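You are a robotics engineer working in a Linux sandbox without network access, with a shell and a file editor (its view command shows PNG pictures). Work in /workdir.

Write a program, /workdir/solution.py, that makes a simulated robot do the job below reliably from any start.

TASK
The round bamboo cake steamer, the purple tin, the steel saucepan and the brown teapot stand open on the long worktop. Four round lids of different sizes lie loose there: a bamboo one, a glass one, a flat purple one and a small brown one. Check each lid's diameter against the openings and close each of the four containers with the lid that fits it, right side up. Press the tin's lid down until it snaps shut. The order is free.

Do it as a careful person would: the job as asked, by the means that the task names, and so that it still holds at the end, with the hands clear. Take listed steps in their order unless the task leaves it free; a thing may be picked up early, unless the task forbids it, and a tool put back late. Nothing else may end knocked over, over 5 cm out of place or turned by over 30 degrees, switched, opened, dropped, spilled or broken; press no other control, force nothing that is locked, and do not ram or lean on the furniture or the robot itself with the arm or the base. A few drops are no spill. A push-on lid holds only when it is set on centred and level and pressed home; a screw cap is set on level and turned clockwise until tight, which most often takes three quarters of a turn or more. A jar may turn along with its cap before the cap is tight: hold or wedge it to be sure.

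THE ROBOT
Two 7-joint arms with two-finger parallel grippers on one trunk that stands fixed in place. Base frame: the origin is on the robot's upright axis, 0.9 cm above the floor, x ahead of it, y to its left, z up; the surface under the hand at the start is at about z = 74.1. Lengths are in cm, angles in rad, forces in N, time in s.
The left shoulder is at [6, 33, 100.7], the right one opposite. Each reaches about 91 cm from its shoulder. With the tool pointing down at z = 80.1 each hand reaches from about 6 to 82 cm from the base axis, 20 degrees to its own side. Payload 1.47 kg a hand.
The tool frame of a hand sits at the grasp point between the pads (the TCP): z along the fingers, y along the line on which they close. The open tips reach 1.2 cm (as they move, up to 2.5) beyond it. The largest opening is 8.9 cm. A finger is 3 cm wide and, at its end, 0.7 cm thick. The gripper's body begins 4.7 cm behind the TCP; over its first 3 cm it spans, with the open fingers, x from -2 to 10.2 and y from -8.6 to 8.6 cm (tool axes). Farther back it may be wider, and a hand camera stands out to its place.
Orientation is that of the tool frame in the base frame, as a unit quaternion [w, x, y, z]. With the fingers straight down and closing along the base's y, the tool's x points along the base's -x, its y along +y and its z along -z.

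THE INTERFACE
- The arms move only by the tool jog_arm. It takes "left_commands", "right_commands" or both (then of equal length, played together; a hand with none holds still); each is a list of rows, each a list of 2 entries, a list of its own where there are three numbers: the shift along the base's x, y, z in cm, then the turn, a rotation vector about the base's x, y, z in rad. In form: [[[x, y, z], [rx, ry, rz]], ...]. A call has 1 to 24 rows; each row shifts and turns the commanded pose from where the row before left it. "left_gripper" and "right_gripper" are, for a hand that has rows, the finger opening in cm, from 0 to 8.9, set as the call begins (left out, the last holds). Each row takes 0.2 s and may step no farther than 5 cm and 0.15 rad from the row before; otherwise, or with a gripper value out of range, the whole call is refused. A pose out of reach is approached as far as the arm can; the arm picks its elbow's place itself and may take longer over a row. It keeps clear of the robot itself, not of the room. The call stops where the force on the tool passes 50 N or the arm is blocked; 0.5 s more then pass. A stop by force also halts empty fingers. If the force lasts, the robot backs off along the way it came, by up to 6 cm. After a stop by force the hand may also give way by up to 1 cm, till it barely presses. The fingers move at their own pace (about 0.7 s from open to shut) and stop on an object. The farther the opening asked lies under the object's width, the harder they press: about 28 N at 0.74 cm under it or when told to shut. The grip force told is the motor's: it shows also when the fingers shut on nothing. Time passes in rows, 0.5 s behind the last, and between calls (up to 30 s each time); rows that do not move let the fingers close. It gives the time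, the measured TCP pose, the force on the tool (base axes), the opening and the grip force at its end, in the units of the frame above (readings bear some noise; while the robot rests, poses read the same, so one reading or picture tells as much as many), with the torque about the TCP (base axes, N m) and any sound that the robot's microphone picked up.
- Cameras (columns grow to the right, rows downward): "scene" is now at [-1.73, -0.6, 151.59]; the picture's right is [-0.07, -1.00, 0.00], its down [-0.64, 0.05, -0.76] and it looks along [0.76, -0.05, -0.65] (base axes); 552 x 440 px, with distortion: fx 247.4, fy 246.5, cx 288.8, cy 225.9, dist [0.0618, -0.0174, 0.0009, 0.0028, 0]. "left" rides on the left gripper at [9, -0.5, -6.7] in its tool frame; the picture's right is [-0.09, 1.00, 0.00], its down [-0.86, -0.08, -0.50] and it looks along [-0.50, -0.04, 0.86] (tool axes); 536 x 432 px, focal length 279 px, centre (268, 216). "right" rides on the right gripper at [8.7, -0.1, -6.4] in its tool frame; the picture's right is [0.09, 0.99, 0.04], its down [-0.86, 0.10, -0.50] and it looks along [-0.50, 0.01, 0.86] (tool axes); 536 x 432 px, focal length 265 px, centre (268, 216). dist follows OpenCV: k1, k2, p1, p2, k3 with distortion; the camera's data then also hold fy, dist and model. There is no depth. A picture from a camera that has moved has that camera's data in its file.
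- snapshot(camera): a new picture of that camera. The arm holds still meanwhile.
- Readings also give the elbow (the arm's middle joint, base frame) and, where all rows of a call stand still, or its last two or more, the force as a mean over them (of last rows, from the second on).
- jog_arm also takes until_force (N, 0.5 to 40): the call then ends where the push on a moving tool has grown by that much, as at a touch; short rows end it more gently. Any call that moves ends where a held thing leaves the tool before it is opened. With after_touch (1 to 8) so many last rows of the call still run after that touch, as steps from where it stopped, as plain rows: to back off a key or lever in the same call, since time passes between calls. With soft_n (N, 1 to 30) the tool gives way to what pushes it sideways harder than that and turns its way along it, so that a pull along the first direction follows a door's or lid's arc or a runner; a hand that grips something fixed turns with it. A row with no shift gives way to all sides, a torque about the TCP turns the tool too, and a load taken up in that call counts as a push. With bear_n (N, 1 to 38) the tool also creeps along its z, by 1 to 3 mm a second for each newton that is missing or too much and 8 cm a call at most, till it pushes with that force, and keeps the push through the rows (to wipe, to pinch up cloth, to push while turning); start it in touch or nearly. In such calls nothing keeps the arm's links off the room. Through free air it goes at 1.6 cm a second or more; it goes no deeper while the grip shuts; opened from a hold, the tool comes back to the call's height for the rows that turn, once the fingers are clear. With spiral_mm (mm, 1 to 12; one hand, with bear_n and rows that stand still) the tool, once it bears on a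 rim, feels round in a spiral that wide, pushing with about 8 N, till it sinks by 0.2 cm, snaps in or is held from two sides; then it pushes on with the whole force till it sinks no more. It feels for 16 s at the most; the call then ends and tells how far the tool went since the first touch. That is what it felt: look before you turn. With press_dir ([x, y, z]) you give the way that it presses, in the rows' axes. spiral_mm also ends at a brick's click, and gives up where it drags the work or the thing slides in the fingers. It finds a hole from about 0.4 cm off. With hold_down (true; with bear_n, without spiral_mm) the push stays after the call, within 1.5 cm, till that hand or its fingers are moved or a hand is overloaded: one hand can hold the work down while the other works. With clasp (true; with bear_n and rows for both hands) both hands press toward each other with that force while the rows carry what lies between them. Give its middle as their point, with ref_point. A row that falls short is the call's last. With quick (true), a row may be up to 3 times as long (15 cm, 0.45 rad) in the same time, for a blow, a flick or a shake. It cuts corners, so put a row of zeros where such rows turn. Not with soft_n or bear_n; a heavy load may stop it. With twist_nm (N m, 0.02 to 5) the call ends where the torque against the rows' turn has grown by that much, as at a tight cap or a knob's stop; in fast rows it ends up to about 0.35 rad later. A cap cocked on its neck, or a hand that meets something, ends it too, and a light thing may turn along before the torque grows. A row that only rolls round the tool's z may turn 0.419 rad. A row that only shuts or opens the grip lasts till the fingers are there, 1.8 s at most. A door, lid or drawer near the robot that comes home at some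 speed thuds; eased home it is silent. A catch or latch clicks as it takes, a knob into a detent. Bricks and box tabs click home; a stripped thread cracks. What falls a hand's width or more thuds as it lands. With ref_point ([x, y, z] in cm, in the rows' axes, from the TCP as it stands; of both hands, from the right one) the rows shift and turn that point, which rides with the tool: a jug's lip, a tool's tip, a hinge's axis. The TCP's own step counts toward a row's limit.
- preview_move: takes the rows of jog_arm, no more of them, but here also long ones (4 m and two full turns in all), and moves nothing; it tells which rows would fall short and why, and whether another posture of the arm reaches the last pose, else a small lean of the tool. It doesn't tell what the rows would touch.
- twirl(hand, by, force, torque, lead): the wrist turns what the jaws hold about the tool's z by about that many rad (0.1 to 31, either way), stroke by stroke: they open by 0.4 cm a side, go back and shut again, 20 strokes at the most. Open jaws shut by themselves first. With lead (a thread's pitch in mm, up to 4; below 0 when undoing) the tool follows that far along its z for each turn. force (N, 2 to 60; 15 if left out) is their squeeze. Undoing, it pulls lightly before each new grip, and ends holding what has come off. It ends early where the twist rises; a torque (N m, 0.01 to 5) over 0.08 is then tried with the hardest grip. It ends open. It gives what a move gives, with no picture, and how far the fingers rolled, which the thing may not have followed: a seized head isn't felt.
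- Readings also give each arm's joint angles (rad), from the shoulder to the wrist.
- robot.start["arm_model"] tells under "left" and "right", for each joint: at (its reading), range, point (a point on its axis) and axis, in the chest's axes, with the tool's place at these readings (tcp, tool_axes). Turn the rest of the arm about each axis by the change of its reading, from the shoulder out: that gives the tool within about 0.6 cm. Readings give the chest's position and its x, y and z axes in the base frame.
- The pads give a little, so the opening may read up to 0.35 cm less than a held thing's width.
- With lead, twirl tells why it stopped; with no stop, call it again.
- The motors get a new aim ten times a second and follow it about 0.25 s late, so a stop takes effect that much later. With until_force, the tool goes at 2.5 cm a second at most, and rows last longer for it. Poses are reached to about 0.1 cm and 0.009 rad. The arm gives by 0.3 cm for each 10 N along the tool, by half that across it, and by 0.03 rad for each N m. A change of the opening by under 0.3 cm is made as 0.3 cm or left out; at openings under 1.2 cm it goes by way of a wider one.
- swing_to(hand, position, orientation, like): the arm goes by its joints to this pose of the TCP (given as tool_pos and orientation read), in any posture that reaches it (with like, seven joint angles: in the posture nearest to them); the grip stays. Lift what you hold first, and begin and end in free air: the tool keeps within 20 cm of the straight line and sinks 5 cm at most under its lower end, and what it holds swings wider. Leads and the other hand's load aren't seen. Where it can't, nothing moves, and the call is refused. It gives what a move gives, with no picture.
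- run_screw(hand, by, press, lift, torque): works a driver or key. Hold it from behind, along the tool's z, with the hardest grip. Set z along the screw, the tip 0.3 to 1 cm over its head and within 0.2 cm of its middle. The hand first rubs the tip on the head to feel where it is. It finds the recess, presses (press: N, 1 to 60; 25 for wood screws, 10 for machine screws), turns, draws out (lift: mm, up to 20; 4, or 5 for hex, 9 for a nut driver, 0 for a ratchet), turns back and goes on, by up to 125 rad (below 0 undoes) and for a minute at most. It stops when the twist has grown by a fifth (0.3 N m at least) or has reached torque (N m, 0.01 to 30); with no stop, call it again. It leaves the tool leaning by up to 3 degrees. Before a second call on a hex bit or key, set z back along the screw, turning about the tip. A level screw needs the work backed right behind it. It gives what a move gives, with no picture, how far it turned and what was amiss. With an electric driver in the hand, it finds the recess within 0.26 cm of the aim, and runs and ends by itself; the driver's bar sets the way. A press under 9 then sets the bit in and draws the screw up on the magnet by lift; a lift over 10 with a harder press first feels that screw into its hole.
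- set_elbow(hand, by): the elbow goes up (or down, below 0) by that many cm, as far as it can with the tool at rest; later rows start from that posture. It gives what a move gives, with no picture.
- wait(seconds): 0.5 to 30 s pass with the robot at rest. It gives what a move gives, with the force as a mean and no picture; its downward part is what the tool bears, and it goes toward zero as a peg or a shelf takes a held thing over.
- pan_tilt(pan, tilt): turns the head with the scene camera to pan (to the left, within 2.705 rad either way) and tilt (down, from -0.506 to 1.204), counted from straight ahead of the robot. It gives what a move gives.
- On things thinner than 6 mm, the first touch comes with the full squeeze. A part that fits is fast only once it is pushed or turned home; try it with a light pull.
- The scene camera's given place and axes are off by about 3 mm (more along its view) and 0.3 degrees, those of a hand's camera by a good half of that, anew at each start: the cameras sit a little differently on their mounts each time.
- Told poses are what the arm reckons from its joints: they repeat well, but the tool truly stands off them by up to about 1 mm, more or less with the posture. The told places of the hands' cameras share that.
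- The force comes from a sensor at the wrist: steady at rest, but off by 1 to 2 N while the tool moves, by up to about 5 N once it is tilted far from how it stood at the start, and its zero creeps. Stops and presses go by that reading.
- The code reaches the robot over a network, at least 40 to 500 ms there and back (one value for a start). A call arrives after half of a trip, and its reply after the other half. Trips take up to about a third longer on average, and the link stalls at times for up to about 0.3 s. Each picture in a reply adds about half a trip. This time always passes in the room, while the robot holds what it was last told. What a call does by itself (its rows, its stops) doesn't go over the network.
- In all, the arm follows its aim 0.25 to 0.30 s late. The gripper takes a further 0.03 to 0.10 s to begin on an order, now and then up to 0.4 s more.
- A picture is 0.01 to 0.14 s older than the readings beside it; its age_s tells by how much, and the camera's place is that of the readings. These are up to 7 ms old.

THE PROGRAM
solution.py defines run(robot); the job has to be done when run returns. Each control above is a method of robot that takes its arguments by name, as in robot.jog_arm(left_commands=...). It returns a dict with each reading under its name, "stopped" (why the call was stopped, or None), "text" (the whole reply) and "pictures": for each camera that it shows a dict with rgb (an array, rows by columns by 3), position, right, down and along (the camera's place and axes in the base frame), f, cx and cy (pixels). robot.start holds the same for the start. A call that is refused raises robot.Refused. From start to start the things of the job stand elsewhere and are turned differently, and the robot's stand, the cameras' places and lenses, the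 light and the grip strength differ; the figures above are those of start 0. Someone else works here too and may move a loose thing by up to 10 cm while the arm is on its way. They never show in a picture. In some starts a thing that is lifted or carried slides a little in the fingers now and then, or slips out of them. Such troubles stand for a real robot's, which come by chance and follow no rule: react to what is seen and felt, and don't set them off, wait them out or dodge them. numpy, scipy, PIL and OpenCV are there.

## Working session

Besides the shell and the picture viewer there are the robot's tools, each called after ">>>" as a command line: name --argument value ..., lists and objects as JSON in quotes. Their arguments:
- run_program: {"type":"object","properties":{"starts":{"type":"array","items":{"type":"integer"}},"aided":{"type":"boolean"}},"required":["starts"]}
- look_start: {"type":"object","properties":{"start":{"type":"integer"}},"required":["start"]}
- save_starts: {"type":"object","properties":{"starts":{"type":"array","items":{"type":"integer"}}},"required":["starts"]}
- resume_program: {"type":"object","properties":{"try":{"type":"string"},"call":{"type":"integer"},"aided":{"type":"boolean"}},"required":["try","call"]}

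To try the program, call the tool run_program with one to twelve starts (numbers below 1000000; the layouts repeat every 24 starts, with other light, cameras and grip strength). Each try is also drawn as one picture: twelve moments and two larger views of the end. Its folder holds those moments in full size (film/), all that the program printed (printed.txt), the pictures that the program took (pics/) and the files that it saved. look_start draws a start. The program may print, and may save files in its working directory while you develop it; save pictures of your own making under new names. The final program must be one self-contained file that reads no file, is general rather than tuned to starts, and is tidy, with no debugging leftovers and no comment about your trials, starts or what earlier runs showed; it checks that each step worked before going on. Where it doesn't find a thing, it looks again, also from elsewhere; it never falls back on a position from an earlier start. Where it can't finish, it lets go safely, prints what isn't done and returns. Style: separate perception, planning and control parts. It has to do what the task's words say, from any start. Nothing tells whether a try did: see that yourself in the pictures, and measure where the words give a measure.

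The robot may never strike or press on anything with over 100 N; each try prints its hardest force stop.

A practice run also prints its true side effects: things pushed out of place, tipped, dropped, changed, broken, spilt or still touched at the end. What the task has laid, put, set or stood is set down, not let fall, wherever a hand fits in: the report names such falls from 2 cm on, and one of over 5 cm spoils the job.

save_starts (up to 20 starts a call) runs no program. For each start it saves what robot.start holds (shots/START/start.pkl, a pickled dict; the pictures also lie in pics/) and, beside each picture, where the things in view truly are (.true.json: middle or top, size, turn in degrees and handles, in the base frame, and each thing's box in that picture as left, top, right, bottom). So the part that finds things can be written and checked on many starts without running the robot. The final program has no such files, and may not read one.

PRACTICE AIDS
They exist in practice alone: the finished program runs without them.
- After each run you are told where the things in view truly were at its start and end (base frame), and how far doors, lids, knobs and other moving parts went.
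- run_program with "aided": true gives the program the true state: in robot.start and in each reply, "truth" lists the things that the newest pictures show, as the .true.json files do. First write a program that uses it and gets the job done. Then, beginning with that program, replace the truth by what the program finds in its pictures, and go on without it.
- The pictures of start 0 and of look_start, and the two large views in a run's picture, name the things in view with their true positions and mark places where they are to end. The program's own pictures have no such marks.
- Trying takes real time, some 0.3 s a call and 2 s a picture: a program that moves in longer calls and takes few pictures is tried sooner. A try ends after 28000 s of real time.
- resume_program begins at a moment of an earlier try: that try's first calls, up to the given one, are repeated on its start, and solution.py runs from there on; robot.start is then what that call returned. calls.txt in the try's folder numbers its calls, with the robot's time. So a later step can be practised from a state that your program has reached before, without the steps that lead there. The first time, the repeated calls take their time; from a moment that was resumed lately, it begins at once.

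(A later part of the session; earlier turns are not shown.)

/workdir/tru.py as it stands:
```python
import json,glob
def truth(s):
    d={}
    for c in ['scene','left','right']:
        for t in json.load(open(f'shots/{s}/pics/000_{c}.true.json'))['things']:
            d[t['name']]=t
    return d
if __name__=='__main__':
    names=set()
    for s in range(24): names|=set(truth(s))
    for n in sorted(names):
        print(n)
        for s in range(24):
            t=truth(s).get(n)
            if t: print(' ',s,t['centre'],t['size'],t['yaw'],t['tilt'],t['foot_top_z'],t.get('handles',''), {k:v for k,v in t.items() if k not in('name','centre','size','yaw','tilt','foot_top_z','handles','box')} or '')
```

View /workdir/v/a.png

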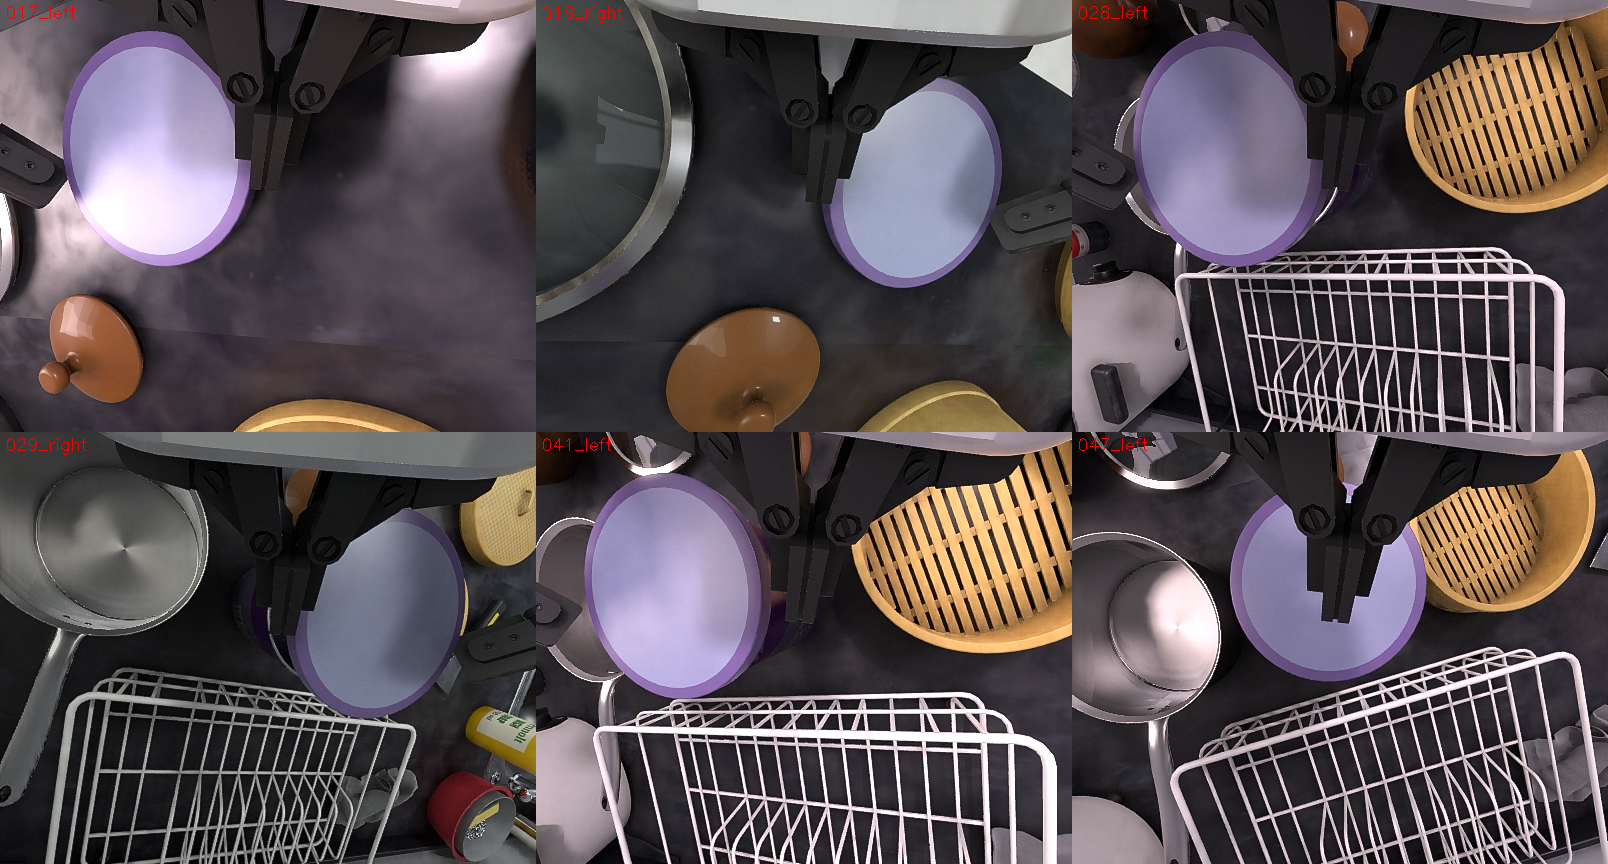

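>>> save_starts --starts '[24,25,48,49,1000,1001,1002,5003,77777,123456,999999,500000]'

```text
shots/24: start.pkl, pics/000_scene.true.json, pics/000_right.true.json, pics/000_left.true.json
shots/25: start.pkl, pics/000_scene.true.json, pics/000_right.true.json, pics/000_left.true.json
shots/48: start.pkl, pics/000_scene.true.json, pics/000_right.true.json, pics/000_left.true.json
shots/49: start.pkl, pics/000_scene.true.json, pics/000_right.true.json, pics/000_left.true.json
shots/1000: start.pkl, pics/000_scene.true.json, pics/000_right.true.json, pics/000_left.true.json
shots/1001: start.pkl, pics/000_scene.true.json, pics/000_right.true.json, pics/000_left.true.json
shots/1002: start.pkl, pics/000_scene.true.json, pics/000_right.true.json, pics/000_left.true.json
shots/5003: start.pkl, pics/000_scene.true.json, pics/000_right.true.json, pics/000_left.true.json
shots/77777: start.pkl, pics/000_scene.true.json, pics/000_right.true.json, pics/000_left.true.json
shots/123456: start.pkl, pics/000_scene.true.json, pics/000_right.true.json, pics/000_left.true.json
shots/999999: start.pkl, pics/000_scene.true.json, pics/000_right.true.json, pics/000_left.true.json
shots/500000: start.pkl, pics/000_scene.true.json, pics/000_right.true.json, pics/000_left.true.json
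```

```bash
cd /workdir; python3 - <<'E'
import pickle,os,numpy as np
from tru import truth
from scipy.spatial.transform import Rotation as Rot
np.set_printoptions(precision=2,suppress=True,linewidth=200)
A=[];S=[]
for s in sorted(map(int,os.listdir('shots'))):
    d=pickle.load(open(f'shots/{s}/start.pkl','rb'))
    for h in ('left','right'):
        p=d['pictures'][h]; q=d[h+'_orientation']; R=Rot.from_quat([*q[1:],q[0]]).as_matrix()
        A.append([*(R.T@(p['position']-d[h+'_tool_pos'])),*(R.T@p['along']),(R.T@p['right'])[0],p['f'],p['cx'],p['cy'],*p['rgb'].shape[:2],'dist' in p,*np.abs(d[h+'_tool_pos']),*q,*d[h+'_joint angles']])
    p=d['pictures']['scene']; S.append([*p['position'],p['f'],*p['rgb'].shape[:2],*d['head pan, tilt'],*p.get('dist',[0]*5)[:2],*d['chest position']])
    if s in(0,1) or s>=24:
        T=truth(s); print(s,s%24,p.get('model'),[(T[n]['centre'],T[n]['size'][0],T[n]['yaw']) for n in ('tin lid','teapot','steamer lid')])
A=np.array(A,float);S=np.array(S)
print(A.min(0));print(A.max(0));print(S.min(0));print(S.max(0))
E
```

```text
0 0 radial [([53.3, 12.9, 74.7], 12.8, -89.0), ([59.5, -26.5, 80.0], 25.3, -81.0), ([55.1, 33.9, 76.7], 20.0, -89.0)]
1 1 radial [([46.4, 4.3, 75.0], 12.8, -95.0), ([43.6, -37.7, 80.3], 25.3, -27.0), ([51.7, 23.7, 77.0], 20.0, -12.0)]
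24 0 radial [([53.3, 12.9, 74.7], 12.8, -89.0), ([59.5, -26.5, 80.0], 25.3, -81.0), ([55.1, 33.9, 76.7], 20.0, -89.0)]
25 1 radial [([46.4, 4.3, 75.0], 12.8, -95.0), ([43.6, -37.7, 80.3], 25.3, -27.0), ([51.7, 23.7, 77.0], 20.0, -12.0)]
48 0 radial [([53.3, 12.9, 74.7], 12.8, -89.0), ([59.5, -26.5, 80.0], 25.3, -81.0), ([55.1, 33.9, 76.7], 20.0, -89.0)]
49 1 radial [([46.4, 4.3, 75.0], 12.8, -95.0), ([43.6, -37.7, 80.3], 25.3, -27.0), ([51.7, 23.7, 77.0], 20.0, -12.0)]
1000 16 radial [([45.9, 10.4, 75.7], 12.8, -94.0), ([46.8, -30.0, 81.1], 25.3, -179.0), ([48.9, 38.0, 77.7], 20.0, 169.0)]
1001 17 radial [([47.1, 17.5, 75.8], 12.8, -84.0), ([53.5, -25.4, 81.1], 25.3, -76.0), ([45.4, 41.4, 77.8], 20.0, 20.0)]
1002 18 radial [([47.0, 10.7, 76.3], 12.8, -84.0), ([54.8, -32.7, 81.6], 25.3, -90.0), ([47.3, 42.1, 78.2], 20.0, 94.0)]
5003 11 radial [([51.8, 6.2, 75.9], 12.8, -94.0), ([53.3, -36.8, 81.3], 25.3, -111.0), ([53.7, 34.4, 77.9], 20.0, 130.0)]
77777 17 radial [([47.1, 17.5, 75.8], 12.8, -84.0), ([53.5, -25.4, 81.1], 25.3, -76.0), ([45.4, 41.4, 77.8], 20.0, 20.0)]
123456 0 radial [([53.3, 12.9, 74.7], 12.8, -89.0), ([59.5, -26.5, 80.0], 25.3, -81.0), ([55.1, 33.9, 76.7], 20.0, -89.0)]
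500000 8 radial [([52.2, 15.2, 74.8], 12.8, -88.0), ([55.6, -25.4, 80.2], 25.3, -103.0), ([52.1, 42.9, 76.8], 20.0, 7.0)]
999999 15 radial [([46.6, 10.7, 75.6], 12.8, -92.0), ([47.0, -30.8, 81.0], 25.3, -171.0), ([48.8, 41.0, 77.6], 20.0, 22.0)]
[  8.2   -0.57  -7.1   -0.59  -0.07   0.81  -0.11 221.2  268.   216.   432.   536.     0.    32.18   6.65 104.69  -0.    -0.     1.    -0.     0.54  -0.79  -0.96   1.75  -0.58   1.36  -2.78]
[  9.33   0.58  -6.26  -0.44   0.07   0.9    0.11 279.6  268.   216.   432.   536.     0.    44.44  29.63 116.34   0.     0.     1.     0.     1.65  -0.19   0.04   2.19   0.01   1.77  -2.27]
[ -3.56  -1.84 149.17 206.7  440.   552.    -0.26   0.7    0.03  -0.03  -0.02  -0.02 100.68]
[ -1.73   1.3  151.59 285.3  440.   552.     0.16   1.02   0.1    0.01   0.02   0.01 100.72]
```

```bash
cd /workdir; cat > fk.py <<'E'
import pickle,numpy as np
from scipy.spatial.transform import Rotation as Rot
M=pickle.load(open('shots/0/start.pkl','rb'))['arm_model']
def fk(h,q):
    m=M[h]; P=np.array(m['point']+[m['tcp']],float); A=np.array(m['axis'],float); T=np.array(m['tool_axes'],float)
    for i in range(7):
        R=Rot.from_rotvec(A[i]*(q[i]-m['at'][i])).as_matrix()
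        P[i+1:]=(P[i+1:]-P[i])@R.T+P[i]; A[i+1:]=A[i+1:]@R.T; T=T@R.T
    return P+[0,0,100.71],A,T
if __name__=='__main__':
    np.set_printoptions(precision=1,suppress=True)
    for q in ([0.73, 0.35, -0.21, 2.37, 0.31, -0.09, -0.12],[0.9, 0.92, -0.39, 1.45, 0.5, 0.33, -0.13]):
        print(fk('right',q)[0].tolist().__repr__()[:0],fk('right',q)[0][2:])
E
python3 fk.py; grep -v "snapshot$\|jog_arm$" runs/006_start0/calls.txt; python3 - <<'E'
import cv2,numpy as np
ims=[cv2.imread(f'/workdir/runs/006_start0/film/{n}.png') for n in ('05_53s','06_58s','07_70s','08_82s')]
print(ims[0].shape)
h,w=ims[0].shape[:2]
cv2.imwrite('/workdir/v/a.png',np.hstack([cv2.resize(i[int(h*.45):int(h*.75),int(w*.45):int(w*.72)],None,fx=2.2,fy=2.2,interpolation=cv2.INTER_CUBIC) for i in ims]))
E
```

```text
 [[ 13.5 -26.3 128.2]
 [ 17.8 -23.9 126.5]
 [ 37.2 -14.8  98.6]
 [ 37.2 -14.8  98.6]
 [ 48.2 -11.7  94. ]
 [ 55.2  -9.1  81. ]]
 [[ 20.5 -14.7 118.5]
 [ 23.9 -13.7 114.6]
 [ 51.1   0.4  97.4]
 [ 51.1   0.4  97.4]
 [ 61.9   4.2  92.8]
 [ 68.7   7.4  79.9]]
(400, 640, 3)
```

View /workdir/v/a.png

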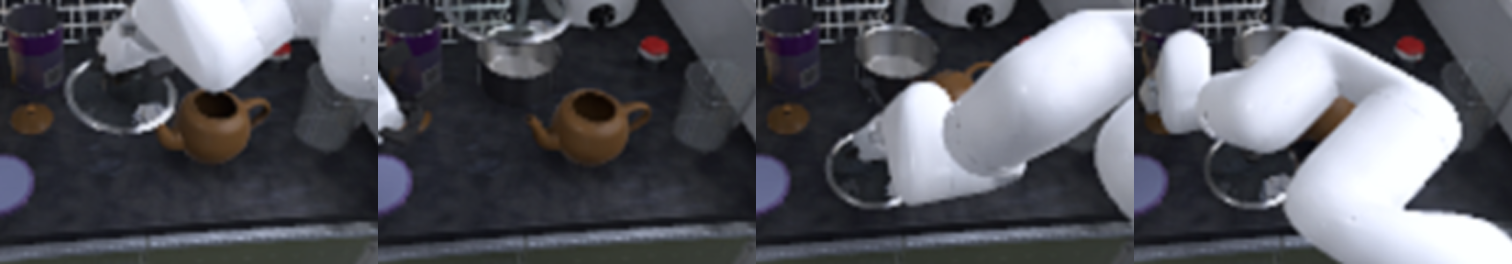

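```bash
mkdir -p /workdir/src; cd /workdir/src; cat > 10_head.py <<'E'
"""Close a steamer, a tin, a saucepan and a teapot with the lids that fit them.

Everything is found as circles in the camera pictures. Lids with a handle or knob
are carried by one hand; the flat lid is clasped between both and then pressed home.
Lengths are in cm, angles in rad and forces in N, in the robot's base frame.
"""
from dataclasses import dataclass, field, replace

import cv2
import numpy as np
from scipy.optimize import least_squares, linear_sum_assignment
from scipy.spatial.transform import Rotation

DEG = np.pi / 180
UP = np.array([0.0, 0.0, 1.0])
HANDS = ("left", "right")
SIDE = {"left": 1.0, "right": -1.0}


class StepFailed(Exception):
    """A step did not have the effect that it should have had."""


def heading(angle):
    """The level unit vector at this angle from straight ahead."""
    return np.array([np.cos(angle), np.sin(angle), 0.0])


def level(vector):
    """The vector without its vertical part."""
    return np.array([vector[0], vector[1], 0.0])


def level_distance(a, b):
    return float(np.hypot(a[0] - b[0], a[1] - b[1]))


# ------------------------------------------------------------------ the robot's shape

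CAMERA_AHEAD = np.diag([1.0, -1.0, -1.0])    # fingers down, hand camera on the far side
HALF_FINGER = 1.5
FINGER_THICKNESS = 0.7
WIDE_OPEN = 8.9


@dataclass(frozen=True)
class Pose:
    """A hand's TCP: the fingers lean by tilt toward the heading yaw, and by roll to its left."""
    position: np.ndarray
    yaw: float
    tilt: float
    roll: float = 0.0

    @staticmethod
    def from_reading(position, quaternion):
        axes = Rotation.from_quat([*quaternion[1:], quaternion[0]]).as_matrix()
        yaw, roll, pitch = Rotation.from_matrix(axes @ CAMERA_AHEAD).as_euler("ZXY")
        return Pose(np.array(position, float), yaw, -pitch, roll)

    @property
    def axes(self):
        return Rotation.from_euler("ZXY", [self.yaw, self.roll, -self.tilt]).as_matrix() @ CAMERA_AHEAD

    def shifted(self, shift):
        return replace(self, position=self.position + shift)

    def at_height(self, z):
        return self.shifted((z - self.position[2]) * UP)

    def toward(self, other, share):
        """The pose that lies this share of the way to the other one."""
        mine = (self.position, self.yaw, self.tilt, self.roll)
        theirs = (other.position, other.yaw, other.tilt, other.roll)
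        return Pose(*(a + share * (b - a) for a, b in zip(mine, theirs)))

    def to_base(self, points):
        return np.asarray(points) @ self.axes.T + self.position

    def to_tool(self, points):
        return (np.asarray(points) - self.position) @ self.axes

    def placing(self, tool_point, place):
        """This pose, shifted so that a point given in the tool frame lies at the place."""
        return self.shifted(place - self.to_base(tool_point))


def tip_length(opening):
    """How far the finger tips reach beyond the TCP: they swing on links 5.5 cm long."""
    return np.sqrt(5.5 ** 2 - (opening / 2 - 0.9) ** 2) - 3.0


def lowest_tip(opening):
    """The point, in the tool frame, between the lower corners of a leaning hand's tips."""
    return np.array([-HALF_FINGER, 0.0, tip_length(opening)])


def hand_balls(opening):
    """Fingers, linkage, body, camera and wrist as balls (x, y, z, radius) in the tool frame."""
    tip, half = tip_length(opening), opening / 2
    balls = [(9.0, 0, -7.6, 2.6), (6.0, 0, -10.5, 2.0), (-7.6, 0, -24.7, 6.0)]
    balls += [(0, 0, z, 4.4) for z in (-14.0, -18.0, -22.0, -26.0)]
    for side in (-1, 1):
        balls += [(x, side * (half + 0.4), tip - back, 0.8) for x in (-0.8, 0.8) for back in (0.7, 1.9, 3.1)]
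        balls += [(0, side * (half + 1.0), tip - 2.6, 1.0), (0, side * (half + 1.3), tip - 4.4, 1.4),
                  (0, side * (half + 2.5), tip - 6.2, 1.7), (0, side * (half / 2 + 3.0), tip / 2 - 7.7, 1.8),
                  (0, side * (half / 2 + 1.4), tip / 2 - 6.3, 1.6), (0, side * 2.4, -10.5, 3.6)]
    return np.array(balls)


E
cat > 50_control.py <<'E'
# ------------------------------------------------------------------ control

MAX_ROWS = 24
STILL = [[0.0, 0.0, 0.0], [0.0, 0.0, 0.0]]
CLASP_FORCE = 10.0


class Arms:
    """Moves the hands and keeps the robot's latest readings."""

    def __init__(self, robot):
        self.robot = robot
        self.state = robot.start

    def pose(self, hand):
        return Pose.from_reading(self.state[hand + "_tool_pos"], self.state[hand + "_orientation"])

    def opening(self, hand):
        return self.state[hand + "_grip_width"]

    def force(self, hand):
        return np.array(self.state[hand + "_force"], float)

    def heard(self, *sounds):
        return any(sound in str(self.state.get("heard", "")) for sound in sounds)

    def picture(self, camera):
        return self.robot.snapshot(camera=camera)["pictures"][camera]

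    def jog(self, rows, opening=None, **options):
        """Play each hand's rows. Tell whether an asked-for touch ended them; other stops fail."""
        for first in range(0, len(next(iter(rows.values()))), MAX_ROWS):
            arguments = {hand + "_commands": rows[hand][first:first + MAX_ROWS] for hand in rows}
            if opening is not None:
                arguments.update({hand + "_gripper": float(opening) for hand in rows})
            try:
                self.state = self.robot.jog_arm(**arguments, **options)
            except self.robot.Refused as refusal:
                raise StepFailed(f"a move was refused: {refusal}") from refusal
            stopped = self.state["stopped"]
            if stopped and "as was asked" in stopped:
                return True
            if stopped:
                raise StepFailed(stopped)
            if "out of reach" in self.state["text"]:
                raise StepFailed("a pose was out of reach")
        return False

    def move(self, goals, stride=4.5, swing=0.14, opening=None, **options):
        """Take each hand along a straight line to its pose, easing in and out."""
        starts = {hand: self.pose(hand) for hand in goals}
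        strides = 0.0
        for hand, goal in goals.items():
            start = starts[hand]
            turn = abs(goal.yaw - start.yaw) + np.hypot(goal.tilt - start.tilt, goal.roll - start.roll)
            strides = max(strides, np.linalg.norm(goal.position - start.position) / stride, turn / swing)
        steps = np.array([0.5, *np.ones(max(int(np.ceil(strides)) - 1, 0)), 0.5])
        shares = np.concatenate([[0.0], np.cumsum(steps) / steps.sum()])
        rows = {}
        for hand, goal in goals.items():
            path = [starts[hand].toward(goal, share) for share in shares]
            rows[hand] = [[(b.position - a.position).tolist(),
                           Rotation.from_matrix(b.axes @ a.axes.T).as_rotvec().tolist()]
                          for a, b in zip(path, path[1:])]
        return self.jog(rows, opening, **options)

    def shift(self, shifts, stride=4.5, **options):
        """Shift each hand without turning it."""
        count = max(int(np.ceil(max(map(np.linalg.norm, shifts.values())) / stride)), 1)
        return self.jog({hand: [[(np.asarray(shift) / count).tolist(), STILL[1]]] * count
                         for hand, shift in shifts.items()}, **options)

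    def set_opening(self, hand, opening):
        self.jog({hand: [STILL] * 4}, opening)

    def turn_cameras_ahead(self):
        """Roll both wrists, each the way that its joint allows, till the cameras lead."""
        turns = {hand: SIDE[hand] * ((np.pi / 2 - SIDE[hand] * self.pose(hand).yaw) % (2 * np.pi) - np.pi / 2)
                 for hand in HANDS}
        count = max(int(np.ceil(max(map(abs, turns.values())) / 0.145)), 1)
        self.jog({hand: [[STILL[0], [0.0, 0.0, turn / count]]] * count for hand, turn in turns.items()})

    def clasp(self, shift, rows, **options):
        """Press both hands toward each other while they shift what lies between them."""
        row = [(np.asarray(shift, float) / rows).tolist(), STILL[1]]
        middle = (self.pose("left").position - self.pose("right").position) / 2
        return self.jog({hand: [row] * rows for hand in HANDS},
                        clasp=True, bear_n=CLASP_FORCE, ref_point=middle.tolist(), **options)


E
cat > aided.py <<'E'
import pickle
SH={'left':np.array([6,33,100.7]),'right':np.array([6,-33,100.7])}
def stretch(h,p):
    z=p.axes[:,2]; d=p.position-24.7*z-SH[h]; a=d@z; return np.hypot(a,np.linalg.norm(d-a*z)-7.6)
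def within(h,p):
    while stretch(h,p)>63.8: p=p.shifted(-0.5*level(p.position-SH[h])/level_distance(p.position,SH[h]))
    return p
def run(robot):
    try: go(robot)
    finally: pickle.dump(META,open('meta.pkl','wb')); LOG.close()
META=[]; LOG=open('log.txt','w')
def log(*a): print(*a,file=LOG,flush=True)
def go(robot):
    np.set_printoptions(precision=2,suppress=True)
    A=Arms(robot); T={t['name']:t for t in robot.start['truth']}
    held=[None]
    oj=robot.jog_arm
    def jog(**k):
        r=oj(**k)
        if r.get('heard') or (r['stopped'] and 'as was asked' not in r['stopped']) or 'leant' in r['text'] or 'out of reach' in r['text']: log('   !!',r['time_s'],r.get('heard'),r['stopped'],[l for l in r['text'].split('\n') if 'leant' in l or 'reach' in l])
        return r
    class RR:
        jog_arm=staticmethod(jog); Refused=robot.Refused
    A.robot=RR
    def snap(c,tag):
        r=robot.snapshot(camera=c)
        for t in r['truth']:
            o=T.get(t['name'])
            if o and t['name']!=held[0] and np.linalg.norm(np.array(o['centre'])-t['centre'])>0.25: log('   MOVED',A.state['time_s'],tag,t['name'],o['centre'],t['centre'],t['tilt'],o['yaw'],t['yaw'])
            T[t['name']]=t
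        META.append(dict(cam=c,tag=tag,truth=dict(T),state={k:v for k,v in A.state.items() if k not in('pictures','truth')}))
    def C(n):
        t=T[n]; c=np.array(t['centre'],float); c[2]=t['foot_top_z'][0]
        if n=='saucepan':
            d=level(np.array(t['handles'][0])-c); c=c-8.3*d/np.linalg.norm(d)
        if n=='teapot': c=c+0.4*heading(t['yaw']*DEG)
        return c
    A.turn_cameras_ahead()
    for i,(x,y,z) in enumerate([(42,30,112),(62,17,112)]):
        A.move({h:Pose(np.array([x,SIDE[h]*y,z]),0,30*DEG) for h in HANDS},opening=8.9)
        for c in ('left','right')+(('scene',) if i==0 else ()): snap(c,'survey')
    zt=C('tin lid')[2]
    park={h:Pose(np.array([42,SIDE[h]*38,108.]),0,30*DEG) for h in HANDS}
    CAM=np.array([8.8,0,-6.7])
    def look(h,c,yaw,zc,tag,back=1):
        p=within(h,Pose(np.zeros(3),yaw,30*DEG).placing(CAM,level(c)-back*heading(yaw)+zc*UP))
        A.move({h:p},opening=8.9); snap(h,tag)
    for h,lid,box,top,zc,w,back,other in [('left','steamer lid','bamboo steamer',7.1,3.4,4,0.6,'right'),('right','saucepan lid','saucepan',9,3.9,6.5,0.5,'left'),('right','teapot lid','teapot',11,1.4,4,0.3,'left')]:
        d=C(box)-SH[h]; yp=np.arctan2(d[1],d[0])
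        d=C(lid)-SH[h]; yg=np.arctan2(d[1],d[0])
        if lid=='steamer lid': yg=(T[lid]['yaw']*DEG-yg+np.pi/2)%np.pi-np.pi/2+yg
        tipc=C('teapot')-12.3*heading(T['teapot']['yaw']*DEG)
        if lid=='saucepan lid' and level_distance(tipc,C(lid))<11: yg=-45*DEG
        A.move({other:park[other]})
        look(h,C(box),yp,zt+35,'box '+box)
        look(h,C(lid),yg,zt+33,'high '+lid)
        for k in range(3):
            c=C(lid)
            g=Pose(np.zeros(3),yg,30*DEG).placing(lowest_tip(2),c+zc*UP-back*heading(yg))
            A.move({h:g.shifted(8*UP)}); snap(h,'near '+lid)
            if level_distance(c,C(lid))>0.3: continue
            A.move({h:g.shifted(2.5*UP)},opening=w); snap(h,'near2 '+lid)
            if level_distance(c,C(lid))<0.3: break
            A.shift({h:8*UP})
        t=A.move({h:g},stride=0.3,until_force=3)
        log(lid,'touch',t,'corner z',A.pose(h).to_base(lowest_tip(w))[2]-zt,np.round(A.state[h+'_joint angles'],2))
        if t: A.shift({h:0.25*UP})
        f0=A.force(h); A.set_opening(h,0); held[0]=lid; snap(h,'shut '+lid); g=A.pose(h)
        def rel(tag):
            snap(h,tag+' '+lid); t=T[lid]; p=A.pose(h); log('  ',tag,A.state['time_s'],'rel',Rotation.from_euler('z',-p.yaw).apply(np.array(t['centre'])-p.position),'tilt',t['tilt'],'w',A.opening(h),'F',A.force(h))
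        if lid=='saucepan lid' and level_distance(tipc,c)<11.5:
            u=level(c-C('teapot')); u/=np.linalg.norm(u); s=0
            while level_distance(tipc,c+s*u)<11.5: s+=0.25
            A.shift({h:0.6*UP},0.6); A.shift({h:s*u+0.35*s*UP},1)
        else: A.shift({h:3*UP},1)
        rel('lift')
        hi=g.position[2]+20
        A.move({h:A.pose(h).at_height(hi)},3); rel('up')
        inhand=A.pose(h).to_tool(np.array(T[lid]['centre']))
        over=Pose(np.zeros(3),yp,30*DEG).placing(inhand,C(box)).at_height(hi)
        sd=np.sign(np.cross(heading(yp),A.pose(h).position-over.position)[2])
        off={'steamer lid':(12,15),'saucepan lid':(10,13),'teapot lid':(11,0)}[lid]
        A.move({h:within(h,over.shifted(-off[0]*heading(yp)+sd*off[1]*heading(yp+np.pi/2)))},3,0.1); rel('ahead')
        inhand=A.pose(h).to_tool(np.array(T[lid]['centre']))
        over=Pose(np.zeros(3),yp,30*DEG).placing(inhand,C(box)).at_height(hi)
        A.move({h:over},3); rel('over')
        A.move({h:over.at_height(g.position[2]+top+1.5)},3); rel('low')
        A.shift({h:level(C(box)-C(lid))+OFF})
        t=A.shift({h:-4*UP},0.2,until_force=4); rel('seat')
        log('   seat',t,'rise',A.pose(h).position[2]-g.position[2],'off',C(lid)-C(box))
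        A.set_opening(h,w); A.move({h:A.pose(h).shifted(8*UP)},opening=8.9); snap(h,'done '+lid); held[0]=None
        log('   DONE',C(lid)-C(box),T[lid]['tilt'])
        A.move({h:A.pose(h).at_height(zt+24).shifted(-10*heading(yp))}); snap(h,'done2 '+lid)
    lid,box='tin lid','purple milk powder tin'
    def form(c,gap): return {h:Pose(np.zeros(3),-SIDE[h]*12*DEG,45*DEG,-SIDE[h]*20*DEG).placing([-1.5,0.7*SIDE[h],tip_length(0)],c+[0,SIDE[h]*(6.4+gap),0]) for h in HANDS}
    def both(tag):
        for h in HANDS: snap(h,tag+' '+lid)
        m=(A.pose('left').position+A.pose('right').position)/2
        log('  ',tag,A.state['time_s'],'rel',np.array(T[lid]['centre'])-m,'tilt',T[lid]['tilt'],'span',A.pose('left').position-A.pose('right').position,A.force('left'),A.force('right'))
    log(lid)
    A.move(form(C(box)+[-9,0,24],0),opening=0); both('box')
    A.move(form(C(lid)+22*UP,1.5))
    for k in range(3):
        c=C(lid); A.move(form(c+5*UP,1.2)); both('near')
        if level_distance(c,C(lid))<0.3: break
    A.move(form(c+1.4*UP,1.2))
    for h in HANDS:
        A.shift({h:-2*UP},0.15,until_force=3); A.shift({h:0.25*UP})
    both('down')
    A.shift({h:np.array([0,-SIDE[h]*0.9,0]) for h in HANDS},0.3); held[0]=lid
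    A.clasp([0,0,0],6); both('shut'); A.clasp([0,0,3],4); A.clasp([0,0,20],10); both('up')
    A.clasp(level(C(box)-C(lid))-[9,0,0],12); both('ahead')
    A.clasp(level(C(box)-C(lid))-4.5*UP,8); both('low')
    A.clasp(level(C(box)-C(lid))+OFF,3)
    t=A.clasp([0,0,-3.6],24,until_force=4); both('seat'); log('   seat',t,C(lid)-C(box),T[lid]['tilt'])
    A.shift({h:np.array([0,SIDE[h]*1.5,0]) for h in HANDS},0.3); both('free'); log('   DONE',C(lid)-C(box),T[lid]['tilt'])
    A.shift({h:np.array([-5,SIDE[h]*6,8]) for h in HANDS})
    h='left' if C(box)[1]>0 else 'right'; o='left' if h=='right' else 'right'
    A.move({o:park[o]})
    d=C(box)-SH[h]; yp=np.arctan2(d[1],d[0])
    for tl in range(10,60,3):
        p=Pose(np.zeros(3),yp,tl*DEG).placing(lowest_tip(0),C(box)+22*UP)
        if stretch(h,p)<63.5: break
    A.move({h:p}); snap(h,'press '+lid); A.shift({h:-3*UP}); A.shift({h:-3*UP},0.25,until_force=3)
    z0=A.pose(h).position.copy()
    for k in range(14):
        f=A.force(h)
        A.jog({h:[[(np.array([f[0],f[1],0])*0.012-0.12*UP).tolist(),[0,0,0]],STILL,STILL]})
        log('   press',tl,A.force(h),A.pose(h).position-z0,A.state.get('heard'))
        if A.heard('snap') or A.force(h)[2]>42: break
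    A.shift({h:8*UP-5*heading(yp)}); snap(h,'done '+lid); log('   DONE',C(lid)-C(box),T[lid]['tilt'])
    A.move({h:Pose(np.array([62,SIDE[h]*17,112]),0,30*DEG) for h in HANDS},opening=8.9)
    for c in HANDS: snap(c,'final')
OFF=np.array([0,0,0.])
E
cat 10_head.py 50_control.py aided.py > ../solution.py
```

```text
(no output)
```

>>> run_program --starts '[0,1,2,3]' --aided true

```text
start 0: the program ran to its end; ended at 191 s after 161 calls; force stops 0; side effects: none; picture: runs/009_start0/film.png
truly, at the start (base frame, cm): steamer lid middle [55.1, 33.9, 76.7], turned -89.0 degrees; bamboo steamer middle [80.0, 25.3, 77.7], turned -103.0 degrees; purple milk powder tin middle [82.3, 6.1, 82.5], turned -175.0 degrees; teapot lid middle [69.0, 7.4, 76.1], turned 9.0 degrees; teapot middle [59.5, -26.5, 80.0], turned -81.0 degrees; saucepan lid middle [55.6, -9.1, 77.0], turned -89.0 degrees; saucepan middle [87.8, -17.9, 79.0], turned -12.0 degrees; tin lid middle [53.3, 12.9, 74.7], turned -89.0 degrees
truly, at the end (base frame, cm): steamer lid middle [80.1, 25.3, 83.0], turned 174.0 degrees; bamboo steamer middle [80.0, 25.3, 77.7], turned -103.0 degrees; purple milk powder tin middle [82.6, 6.0, 82.5], turned -175.0 degrees; teapot lid middle [59.6, -26.9, 87.0], turned -15.0 degrees; teapot middle [59.6, -26.6, 80.0], turned -82.0 degrees; saucepan lid middle [79.7, -16.2, 85.6], turned -31.0 degrees; saucepan middle [87.8, -17.9, 79.0], turned -12.0 degrees; tin lid middle [82.5, 6.0, 90.7], turned -87.0 degrees
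truly, parts that move: dish soap pump slides from 0 (shut) to 13 (open) mm: -0 at the start, -0 to -0 on the way, -0 at the end; top drawer slides from 0 (shut) to 380 (open) mm: 0 at the start, 0 to 0 on the way, 0 at the end; middle drawer slides from 0 (shut) to 380 (open) mm: 0 at the start, 0 to 0 on the way, 0 at the end; right sink cupboard door turns from 0 (shut) to 88 (open) degrees: 0 at the start, 0 to 0 on the way, 0 at the end; rice cooker heat dial turns from 210 (shut) to 0 (open) degrees: 210 at the start, 210 to 210 on the way, 210 at the end; dial turns from 0 (shut) to 355 (open) degrees: 0 at the start, 0 to 0 on the way, 0 at the end; food cupboard door turns from 0 (shut) to 88 (open) degrees: 0 at the start, 0 to 0 on the way, 0 at the end

start 1: the program crashed; ended at 152 s after 125 calls; force stops 0; side effects: powder tin/cap is still touched; picture: runs/009_start1/film.png
truly, at the start (base frame, cm): steamer lid middle [51.7, 23.7, 77.0], turned -12.0 degrees; bamboo steamer middle [72.7, 14.0, 78.0], turned -76.0 degrees; purple milk powder tin middle [74.3, -9.7, 82.8], turned -75.0 degrees; teapot lid middle [58.6, -4.8, 76.4], turned -95.0 degrees; teapot middle [43.6, -37.7, 80.3], turned -27.0 degrees; saucepan lid middle [46.4, -17.8, 77.3], turned -95.0 degrees; saucepan middle [78.0, -30.9, 79.3], turned -3.0 degrees; tin lid middle [46.4, 4.3, 75.0], turned -95.0 degrees
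truly, at the end (base frame, cm): steamer lid middle [72.7, 14.0, 83.3], turned -17.0 degrees; bamboo steamer middle [72.7, 14.0, 78.0], turned -76.0 degrees; purple milk powder tin middle [74.3, -9.7, 82.8], turned -75.0 degrees; teapot middle [43.6, -37.7, 80.3], turned -27.0 degrees; saucepan lid middle [69.7, -30.4, 85.9], turned -112.0 degrees; saucepan middle [78.0, -30.9, 79.3], turned -3.0 degrees; tin lid middle [46.5, 4.2, 95.3], turned -95.0 degrees; top drawer middle [56.8, 2.4, 61.4], slid to 0.0 (shut 0.0, open 38.0); blunt wok scraper middle [80.2, 30.9, 75.3], turned -24.0 degrees
truly, parts that move: spray bottle trigger turns from 0 (shut) to 20 (open) degrees: -0 at the start, -0 to -0 on the way, -0 at the end; dial turns from 0 (shut) to 355 (open) degrees: 0 at the start, 0 to 0 on the way, 0 at the end; top drawer slides from 0 (shut) to 380 (open) mm: 0 at the start, 0 to 0 on the way, 0 at the end; dish soap pump slides from 0 (shut) to 13 (open) mm: -0 at the start, -0 to -0 on the way, -0 at the end; middle drawer slides from 0 (shut) to 380 (open) mm: 0 at the start, 0 to 0 on the way, 0 at the end; right sink cupboard door turns from 0 (shut) to 88 (open) degrees: 0 at the start, 0 to 0 on the way, 0 at the end; rice cooker heat dial turns from 210 (shut) to 0 (open) degrees: 210 at the start, 210 to 210 on the way, 210 at the end; food cupboard door turns from 0 (shut) to 88 (open) degrees: 0 at the start, 0 to 0 on the way, 0 at the end
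Traceback (most recent call last):
  File "solution.py", line 208, in run
    try: go(robot)
         ~~^^^^^^^
  File "solution.py", line 310, in go
    A.clasp([0,0,0],6); both('shut'); A.clasp([0,0,3],4); A.clasp([0,0,20],10); both('up')
                                                          ~~~~~~~^^^^^^^^^^^^^
  File "solution.py", line 196, in clasp
    return self.jog({hand: [row] * rows for hand in HANDS},
           ~~~~~~~~^^^^^^^^^^^^^^^^^^^^^^^^^^^^^^^^^^^^^^^^
  File "solution.py", line 155, in jog
    raise StepFailed("a pose was out of reach")
<run_path>.StepFailed: a pose was out of reach

start 2: the program crashed; ended at 153 s after 121 calls; force stops 0; side effects: powder tin/cap is still touched; picture: runs/009_start2/film.png
truly, at the start (base frame, cm): steamer lid middle [51.5, 33.4, 78.1], turned -177.0 degrees; bamboo steamer middle [75.5, 28.2, 79.1], turned -68.0 degrees; purple milk powder tin middle [79.1, 10.3, 83.9], turned -92.0 degrees; teapot lid middle [66.0, 11.3, 77.5], turned -87.0 degrees; teapot middle [57.5, -23.0, 81.4], turned -79.0 degrees; saucepan lid middle [55.0, -6.4, 78.4], turned -86.0 degrees; saucepan middle [89.6, -14.4, 80.4], turned 5.0 degrees; tin lid middle [51.6, 15.5, 76.1], turned -86.0 degrees
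truly, at the end (base frame, cm): steamer lid middle [75.5, 28.2, 84.4], turned 176.0 degrees; bamboo steamer middle [75.5, 28.2, 79.1], turned -68.0 degrees; purple milk powder tin middle [79.1, 10.3, 83.9], turned -92.0 degrees; saucepan lid middle [81.3, -15.1, 87.0], turned -28.0 degrees; saucepan middle [89.6, -14.4, 80.4], turned 5.0 degrees; tin lid middle [51.8, 15.4, 92.5], turned -85.0 degrees; top drawer middle [62.1, 15.1, 62.5], slid to 0.0 (shut 0.0, open 38.0); blunt wok scraper middle [75.6, 50.0, 76.5], turned -20.0 degrees
truly, parts that move: top drawer slides from 0 (shut) to 380 (open) mm: 0 at the start, 0 to 0 on the way, 0 at the end; middle drawer slides from 0 (shut) to 380 (open) mm: -0 at the start, -0 to -0 on the way, -0 at the end; right sink cupboard door turns from 0 (shut) to 88 (open) degrees: 0 at the start, 0 to 0 on the way, 0 at the end; rice cooker heat dial turns from 210 (shut) to 0 (open) degrees: 210 at the start, 210 to 210 on the way, 210 at the end; dial turns from 0 (shut) to 355 (open) degrees: 0 at the start, 0 to 0 on the way, 0 at the end; food cupboard door turns from 0 (shut) to 88 (open) degrees: 0 at the start, 0 to 0 on the way, 0 at the end
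Traceback (most recent call last):
  File "solution.py", line 208, in run
    try: go(robot)
         ~~^^^^^^^
  File "solution.py", line 310, in go
    A.clasp([0,0,0],6); both('shut'); A.clasp([0,0,3],4); A.clasp([0,0,20],10); both('up')
                                                          ~~~~~~~^^^^^^^^^^^^^
  File "solution.py", line 196, in clasp
    return self.jog({hand: [row] * rows for hand in HANDS},
           ~~~~~~~~^^^^^^^^^^^^^^^^^^^^^^^^^^^^^^^^^^^^^^^^
  File "solution.py", line 155, in jog
    raise StepFailed("a pose was out of reach")
<run_path>.StepFailed: a pose was out of reach

start 3: the program ran to its end; ended at 230 s after 161 calls; force stops 0; side effects: none; picture: runs/009_start3/film.png
truly, at the start (base frame, cm): steamer lid middle [40.6, 48.4, 77.0], turned 5.0 degrees; bamboo steamer middle [67.9, 31.1, 78.0], turned -74.0 degrees; purple milk powder tin middle [75.7, 8.7, 82.9], turned 94.0 degrees; teapot lid middle [59.5, 12.8, 76.5], turned 176.0 degrees; teapot middle [51.0, -22.6, 80.4], turned -72.0 degrees; saucepan lid middle [49.0, -5.0, 77.4], turned -84.0 degrees; saucepan middle [85.0, -9.3, 79.3], turned -1.0 degrees; tin lid middle [44.6, 16.6, 75.1], turned -84.0 degrees
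truly, at the end (base frame, cm): steamer lid middle [68.0, 31.0, 83.4], turned -2.0 degrees; bamboo steamer middle [67.9, 31.1, 78.0], turned -74.0 degrees; purple milk powder tin middle [69.5, 8.4, 82.9], turned 96.0 degrees; teapot lid middle [51.1, -22.9, 87.4], turned 148.0 degrees; teapot middle [51.0, -22.6, 80.4], turned -72.0 degrees; saucepan lid middle [76.8, -9.2, 86.1], turned -23.0 degrees; saucepan middle [85.0, -9.3, 79.3], turned -1.0 degrees; tin lid middle [69.5, 8.4, 91.1], turned -80.0 degrees; measuring jug middle [64.4, -39.3, 81.7], turned -92.0 degrees
truly, parts that move: spray bottle trigger turns from 0 (shut) to 20 (open) degrees: -0 at the start, -0 to -0 on the way, -0 at the end; top drawer slides from 0 (shut) to 380 (open) mm: 0 at the start, 0 to 0 on the way, 0 at the end; right sink cupboard door turns from 0 (shut) to 88 (open) degrees: 0 at the start, 0 to 0 on the way, 0 at the end; dish soap pump slides from 0 (shut) to 13 (open) mm: -0 at the start, -0 to -0 on the way, -0 at the end; rice cooker heat dial turns from 210 (shut) to 0 (open) degrees: 210 at the start, 210 to 210 on the way, 210 at the end; dial turns from 0 (shut) to 355 (open) degrees: 0 at the start, 0 to 0 on the way, 0 at the end; middle drawer slides from 0 (shut) to 380 (open) mm: 0 at the start, 0 to 0 on the way, 0 at the end; food cupboard door turns from 0 (shut) to 88 (open) degrees: 0 at the start, 0 to 0 on the way, 0 at the end
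```

```bash
cd /workdir; cat runs/009_start0/log.txt | cut -c1-150; grep -h "!!\|MOVED\|DONE\|touch" runs/009_start[123]/log.txt; tail -24 runs/009_start3/log.txt | cut -c1-150
```

```text
steamer lid touch True corner z 4.00099731349664 [ 1.14  0.69 -1.03  2.09  0.09  0.78  1.71]
   lift 27.2 rel [ 0.55  0.01 -4.47] tilt 0 w 0.79 F [ 0.3  0.1 -0.6]
   up 29.3 rel [ 0.63 -0.01 -4.48] tilt 0 w 0.79 F [ 0.3  0.4 -0.6]
   ahead 33.7 rel [ 0.59  0.02 -4.47] tilt 0 w 0.79 F [ 0.5 -0.4 -1.1]
   over 36.0 rel [ 0.6  -0.05 -4.51] tilt 0 w 0.79 F [ 0.   0.  -1.2]
   low 37.9 rel [ 0.58 -0.02 -4.5 ] tilt 0 w 0.79 F [ 0.2 -0.3 -0.6]
   seat 42.4 rel [ 0.64 -0.   -4.47] tilt 0 w 0.79 F [ 0.4 -0.4  0.2]
   seat True rise 6.310000000000002 off [0.1 0.  6.3]
   DONE [0.1 0.  6.3] 0
saucepan lid touch False corner z 4.44317827936932 [ 1.69  0.99 -1.2   2.    0.61  0.7   1.05]
   lift 67.8 rel [ 0.44 -0.01 -3.95] tilt 0 w 4.03 F [ 0.4  0.1 -2.8]
   up 70.0 rel [ 0.49  0.01 -4.  ] tilt 0 w 4.03 F [ 0.5  0.1 -2.6]
   ahead 73.1 rel [ 0.45  0.04 -3.95] tilt 0 w 4.03 F [ 0.4  0.2 -3. ]
   over 75.4 rel [ 0.5  -0.02 -3.95] tilt 0 w 4.03 F [-0.2  0.3 -3.1]
   low 77.9 rel [ 0.48  0.04 -3.94] tilt 0 w 4.03 F [-0.1  0.4 -3.3]
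   seat 82.0 rel [ 0.43 -0.02 -4.02] tilt 0 w 4.03 F [ 0.   0.4 -2. ]
   seat True rise 8.600000000000009 off [ 0.03 -0.07  8.6 ]
   DONE [0.03 0.03 8.6 ] 0
teapot lid touch True corner z 1.8210916753100435 [ 0.94  0.97 -0.46  1.41  0.82  0.39 -0.51]
   lift 104.4 rel [ 0.25  0.05 -3.21] tilt 0 w 1.97 F [-0.4 -0.1 -1.3]
   up 106.7 rel [ 0.24  0.   -3.27] tilt 0 w 1.97 F [-0.2 -0.1 -1.1]
   ahead 110.6 rel [ 0.27  0.03 -3.2 ] tilt 0 w 1.97 F [ 0.   0.4 -1. ]
   over 112.3 rel [ 0.28  0.02 -3.23] tilt 0 w 1.97 F [-0.2  0.4 -1.2]
   low 113.9 rel [ 0.27  0.05 -3.27] tilt 0 w 1.97 F [-0.3  0.5 -0.6]
   seat 117.4 rel [ 0.25  0.08 -3.27] tilt 0 w 1.97 F [0.2 0.4 0.3]
   seat True rise 10.939999999999998 off [ 0.04 -0.   10.9 ]
   DONE [-0.06  0.1  10.9 ] 0
tin lid
   box 126.1 rel [-19.71   6.72 -25.7 ] tilt 0 span [-0.11 16.27 -0.13] [ 1.  -0.6 -0.1] [-0.5  0.3 -0.5]
   near 130.2 rel [ 0.29  0.02 -6.86] tilt 0 span [ 0.08 18.46  0.05] [ 1.1 -0.7 -0.3] [-0.5  0.2 -0.6]
   down 138.9 rel [ 0.29 -0.01 -2.4 ] tilt 0 span [ 0.03 18.65 -0.01] [ 0.6 -0.7 -0.3] [-0.7  0.2 -0.5]
   shut 142.1 rel [ 0.36 -0.03 -2.38] tilt 0 span [-0.26 15.75  0.02] [0.4 9.1 1.1] [ -1.3 -10.4   1.8]
   up 146.4 rel [ 0.34  0.04 -2.39] tilt 1 span [-0.33 15.72  0.14] [ 1.   9.2 -0.2] [-0.5 -9.2 -0.8]
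   ahead 149.8 rel [ 0.38 -0.01 -2.36] tilt 0 span [-0.14 15.73  0.05] [ 0.8  9.2 -0.2] [-0.8 -9.7 -0.5]
   low 152.2 rel [ 0.41  0.   -2.43] tilt 0 span [-0.13 15.75  0.02] [0.5 9.1 0. ] [-0.8 -9.8 -0.4]
   seat 158.2 rel [ 0.36  0.01 -2.45] tilt 0 span [-0.19 15.86  0.01] [0.7 1.  0.2] [-1.  -1.  -0.1]
   seat True [ 0.  0. 16.] 0
   free 160.1 rel [ 0.4   0.01 -2.4 ] tilt 0 span [-0.21 18.74  0.05] [ 0.8 -0.1  0.1] [-0.6  0.1 -0.6]
   DONE [ 0.  0. 16.] 0
   press 34 [ 0.9 -1.1  2.1] [ 0.   -0.02  0.  ] None
   press 34 [ 0.6 -0.9  3.3] [-0.01 -0.02 -0.01] None
   press 34 [ 0.5 -1.   4.2] [-0.01 -0.02 -0.02] None
   press 34 [-0.1 -0.6  6.1] [ 0.01 -0.02 -0.03] None
   press 34 [-0.5 -0.4  7.1] [ 0.02 -0.01 -0.03] None
   press 34 [-0.9 -0.2  8. ] [ 0.03 -0.01 -0.04] None
   press 34 [-1.3 -0.1  8.9] [ 0.03  0.   -0.04] None
   press 34 [-1.7  0.1  9.8] [ 0.03  0.   -0.05] None
   press 34 [-2.2  0.2 10.8] [ 0.04  0.   -0.05] None
   press 34 [-0.6 -0.6 12.3] [ 0.04  0.02 -0.04] None
   press 34 [-1.2  0.4 13.4] [ 0.04  0.   -0.04] None
   press 34 [-1.  -0.4 14.2] [ 0.03  0.01 -0.04] None
   press 34 [-1.7  0.6 15.3] [ 0.04  0.   -0.05] None
   press 34 [-1.6 -0.1 16.1] [ 0.04  0.01 -0.05] None
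   MOVED 188.5 done tin lid purple milk powder tin [82.3, 6.1, 82.5] [82.6, 6.0, 82.5] 0 -175.0 -175.0
   DONE [-0.1  0.  16. ] 0
steamer lid touch True corner z 3.961562547876582 [-0.13  0.17  0.5   2.63  0.76 -0.22 -0.66]
   DONE [0.  0.  6.3] 0
   MOVED 57.6 near2 saucepan lid saucepan lid [46.4, -17.8, 77.3] [51.3, -22.6, 77.3] 0 -95.0 -94.0
saucepan lid touch False corner z 4.302084225618188 [ 2.64 -0.18 -2.4   2.68  0.22 -0.2  -0.38]
   DONE [-0.01  0.04  8.6 ] 0
teapot lid touch True corner z 1.6912538231037217 [ 0.57  0.5  -0.02  2.17  0.37 -0.06 -0.32]
   DONE [ 0.04 -0.02 10.9 ] 0
   !! 152.2 None None ["left hand out of reach, approached as far as the arm can: row 9 (row 9: the arm can't take that pose from this posture; short by 1.2 cm and 0.0 rad)"]
steamer lid touch True corner z 3.9810846114688587 [-0.22  0.12 -0.    2.49 -1.66 -0.09  1.51]
   DONE [0.  0.  6.3] 0
   MOVED 59.4 near saucepan lid teapot [57.5, -23.0, 81.4] [55.9, -28.2, 81.4] 0 -79.0 -83.0
   MOVED 61.0 near2 saucepan lid teapot [55.9, -28.2, 81.4] [55.6, -28.9, 81.4] 0 -83.0 -83.0
saucepan lid touch False corner z 4.353268559152781 [ 1.07  0.49 -0.45  1.95 -0.47  0.73  1.8 ]
   DONE [-0.03 -0.01  8.6 ] 0
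teapot lid touch True corner z 1.8507799485194454 [ 0.6   0.85  0.04  1.5  -0.06  0.27  0.04]
   DONE [-0.05 -0.   10.9 ] 0
   !! 153.0 None None ["left hand out of reach, approached as far as the arm can: row 7 (row 7: the arm can't take that pose from this posture; short by 0.8 cm and 0.0 rad)"]
steamer lid touch True corner z 3.921499957665901 [ 0.68 -0.26 -1.26  2.96 -0.04 -0.19 -0.5 ]
   DONE [ 0.1 -0.1  6.3] 0
saucepan lid touch False corner z 4.392849202883809 [ 1.13  0.4  -0.4   2.09 -0.56  0.75  1.98]
   DONE [ 0.1  -0.05  8.6 ] 0
teapot lid touch True corner z 1.7619417436769567 [ 0.68  0.75  0.03  1.71 -0.05  0.16  0.04]
   DONE [-0.02  0.08 10.9 ] 0
   MOVED 178.8 low tin lid purple milk powder tin [75.7, 8.7, 82.9] [69.1, 8.3, 82.9] 0 94.0 93.0
   DONE [ 0.  0. 16.] 0
   MOVED 224.9 done tin lid purple milk powder tin [69.1, 8.3, 82.9] [69.5, 8.4, 82.9] 0 93.0 96.0
   DONE [ 0.  0. 16.] 0
   up 171.3 rel [ 0.27  0.04 -2.35] tilt 1 span [-0.39 15.47  0.1 ] [-0.6 10.  -0.2] [  0.5 -10.4  -0.2]
   ahead 175.4 rel [ 0.32  0.01 -2.36] tilt 1 span [-0.3  15.48 -0.06] [-0.5  8.9 -0.2] [ 0.3 -9.3  0. ]
   MOVED 178.8 low tin lid purple milk powder tin [75.7, 8.7, 82.9] [69.1, 8.3, 82.9] 0 94.0 93.0
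   low 178.8 rel [ 0.3   0.01 -2.4 ] tilt 1 span [-0.36 15.47 -0.07] [-0.5  9.6 -0.1] [  1.  -10.    0.4]
   seat 186.1 rel [ 0.29  0.07 -2.33] tilt 0 span [-0.3  15.61 -0.05] [-0.3  1.2  0. ] [-0.1 -1.   0.4]
   seat True [ 0.  0. 16.] 0
   free 188.9 rel [ 0.26  0.05 -2.28] tilt 0 span [-0.42 18.4  -0.05] [-0.2 -0.3  0.2] [ 0.3 -0.3  0.5]
   DONE [ 0.  0. 16.] 0
   press 10 [ 0.1 -0.2  2.3] [0. 0. 0.] None
   press 10 [-0.2 -0.1  3.7] [ 0.    0.   -0.01] None
   press 10 [-0.5  0.2  4.8] [ 0.01  0.   -0.02] None
   press 10 [0.2 0.2 6.7] [ 0.    0.   -0.03] None
   press 10 [-1.8  0.5  8.1] [ 0.02  0.   -0.03] None
   press 10 [-0.7  0.5  9. ] [ 0.01  0.01 -0.04] None
   press 10 [-1.   0.7 10.2] [ 0.01  0.01 -0.04] None
   press 10 [-1.8  1.  11.2] [ 0.01  0.01 -0.04] None
   press 10 [-2.1  0.9 12.4] [ 0.02  0.01 -0.05] None
   press 10 [-2.5  1.2 13.5] [ 0.02  0.01 -0.05] None
   press 10 [-0.3 -0.2 15.2] [ 0.    0.02 -0.05] None
   press 10 [-0.7  0.1 16.3] [ 0.    0.02 -0.05] None
   press 10 [-0.9  0.2 17.2] [-0.01  0.01 -0.07] None
   press 10 [-1.6  0.4 18.4] [ 0.    0.01 -0.07] None
   MOVED 224.9 done tin lid purple milk powder tin [69.1, 8.3, 82.9] [69.5, 8.4, 82.9] 0 93.0 96.0
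   DONE [ 0.  0. 16.] 0
```

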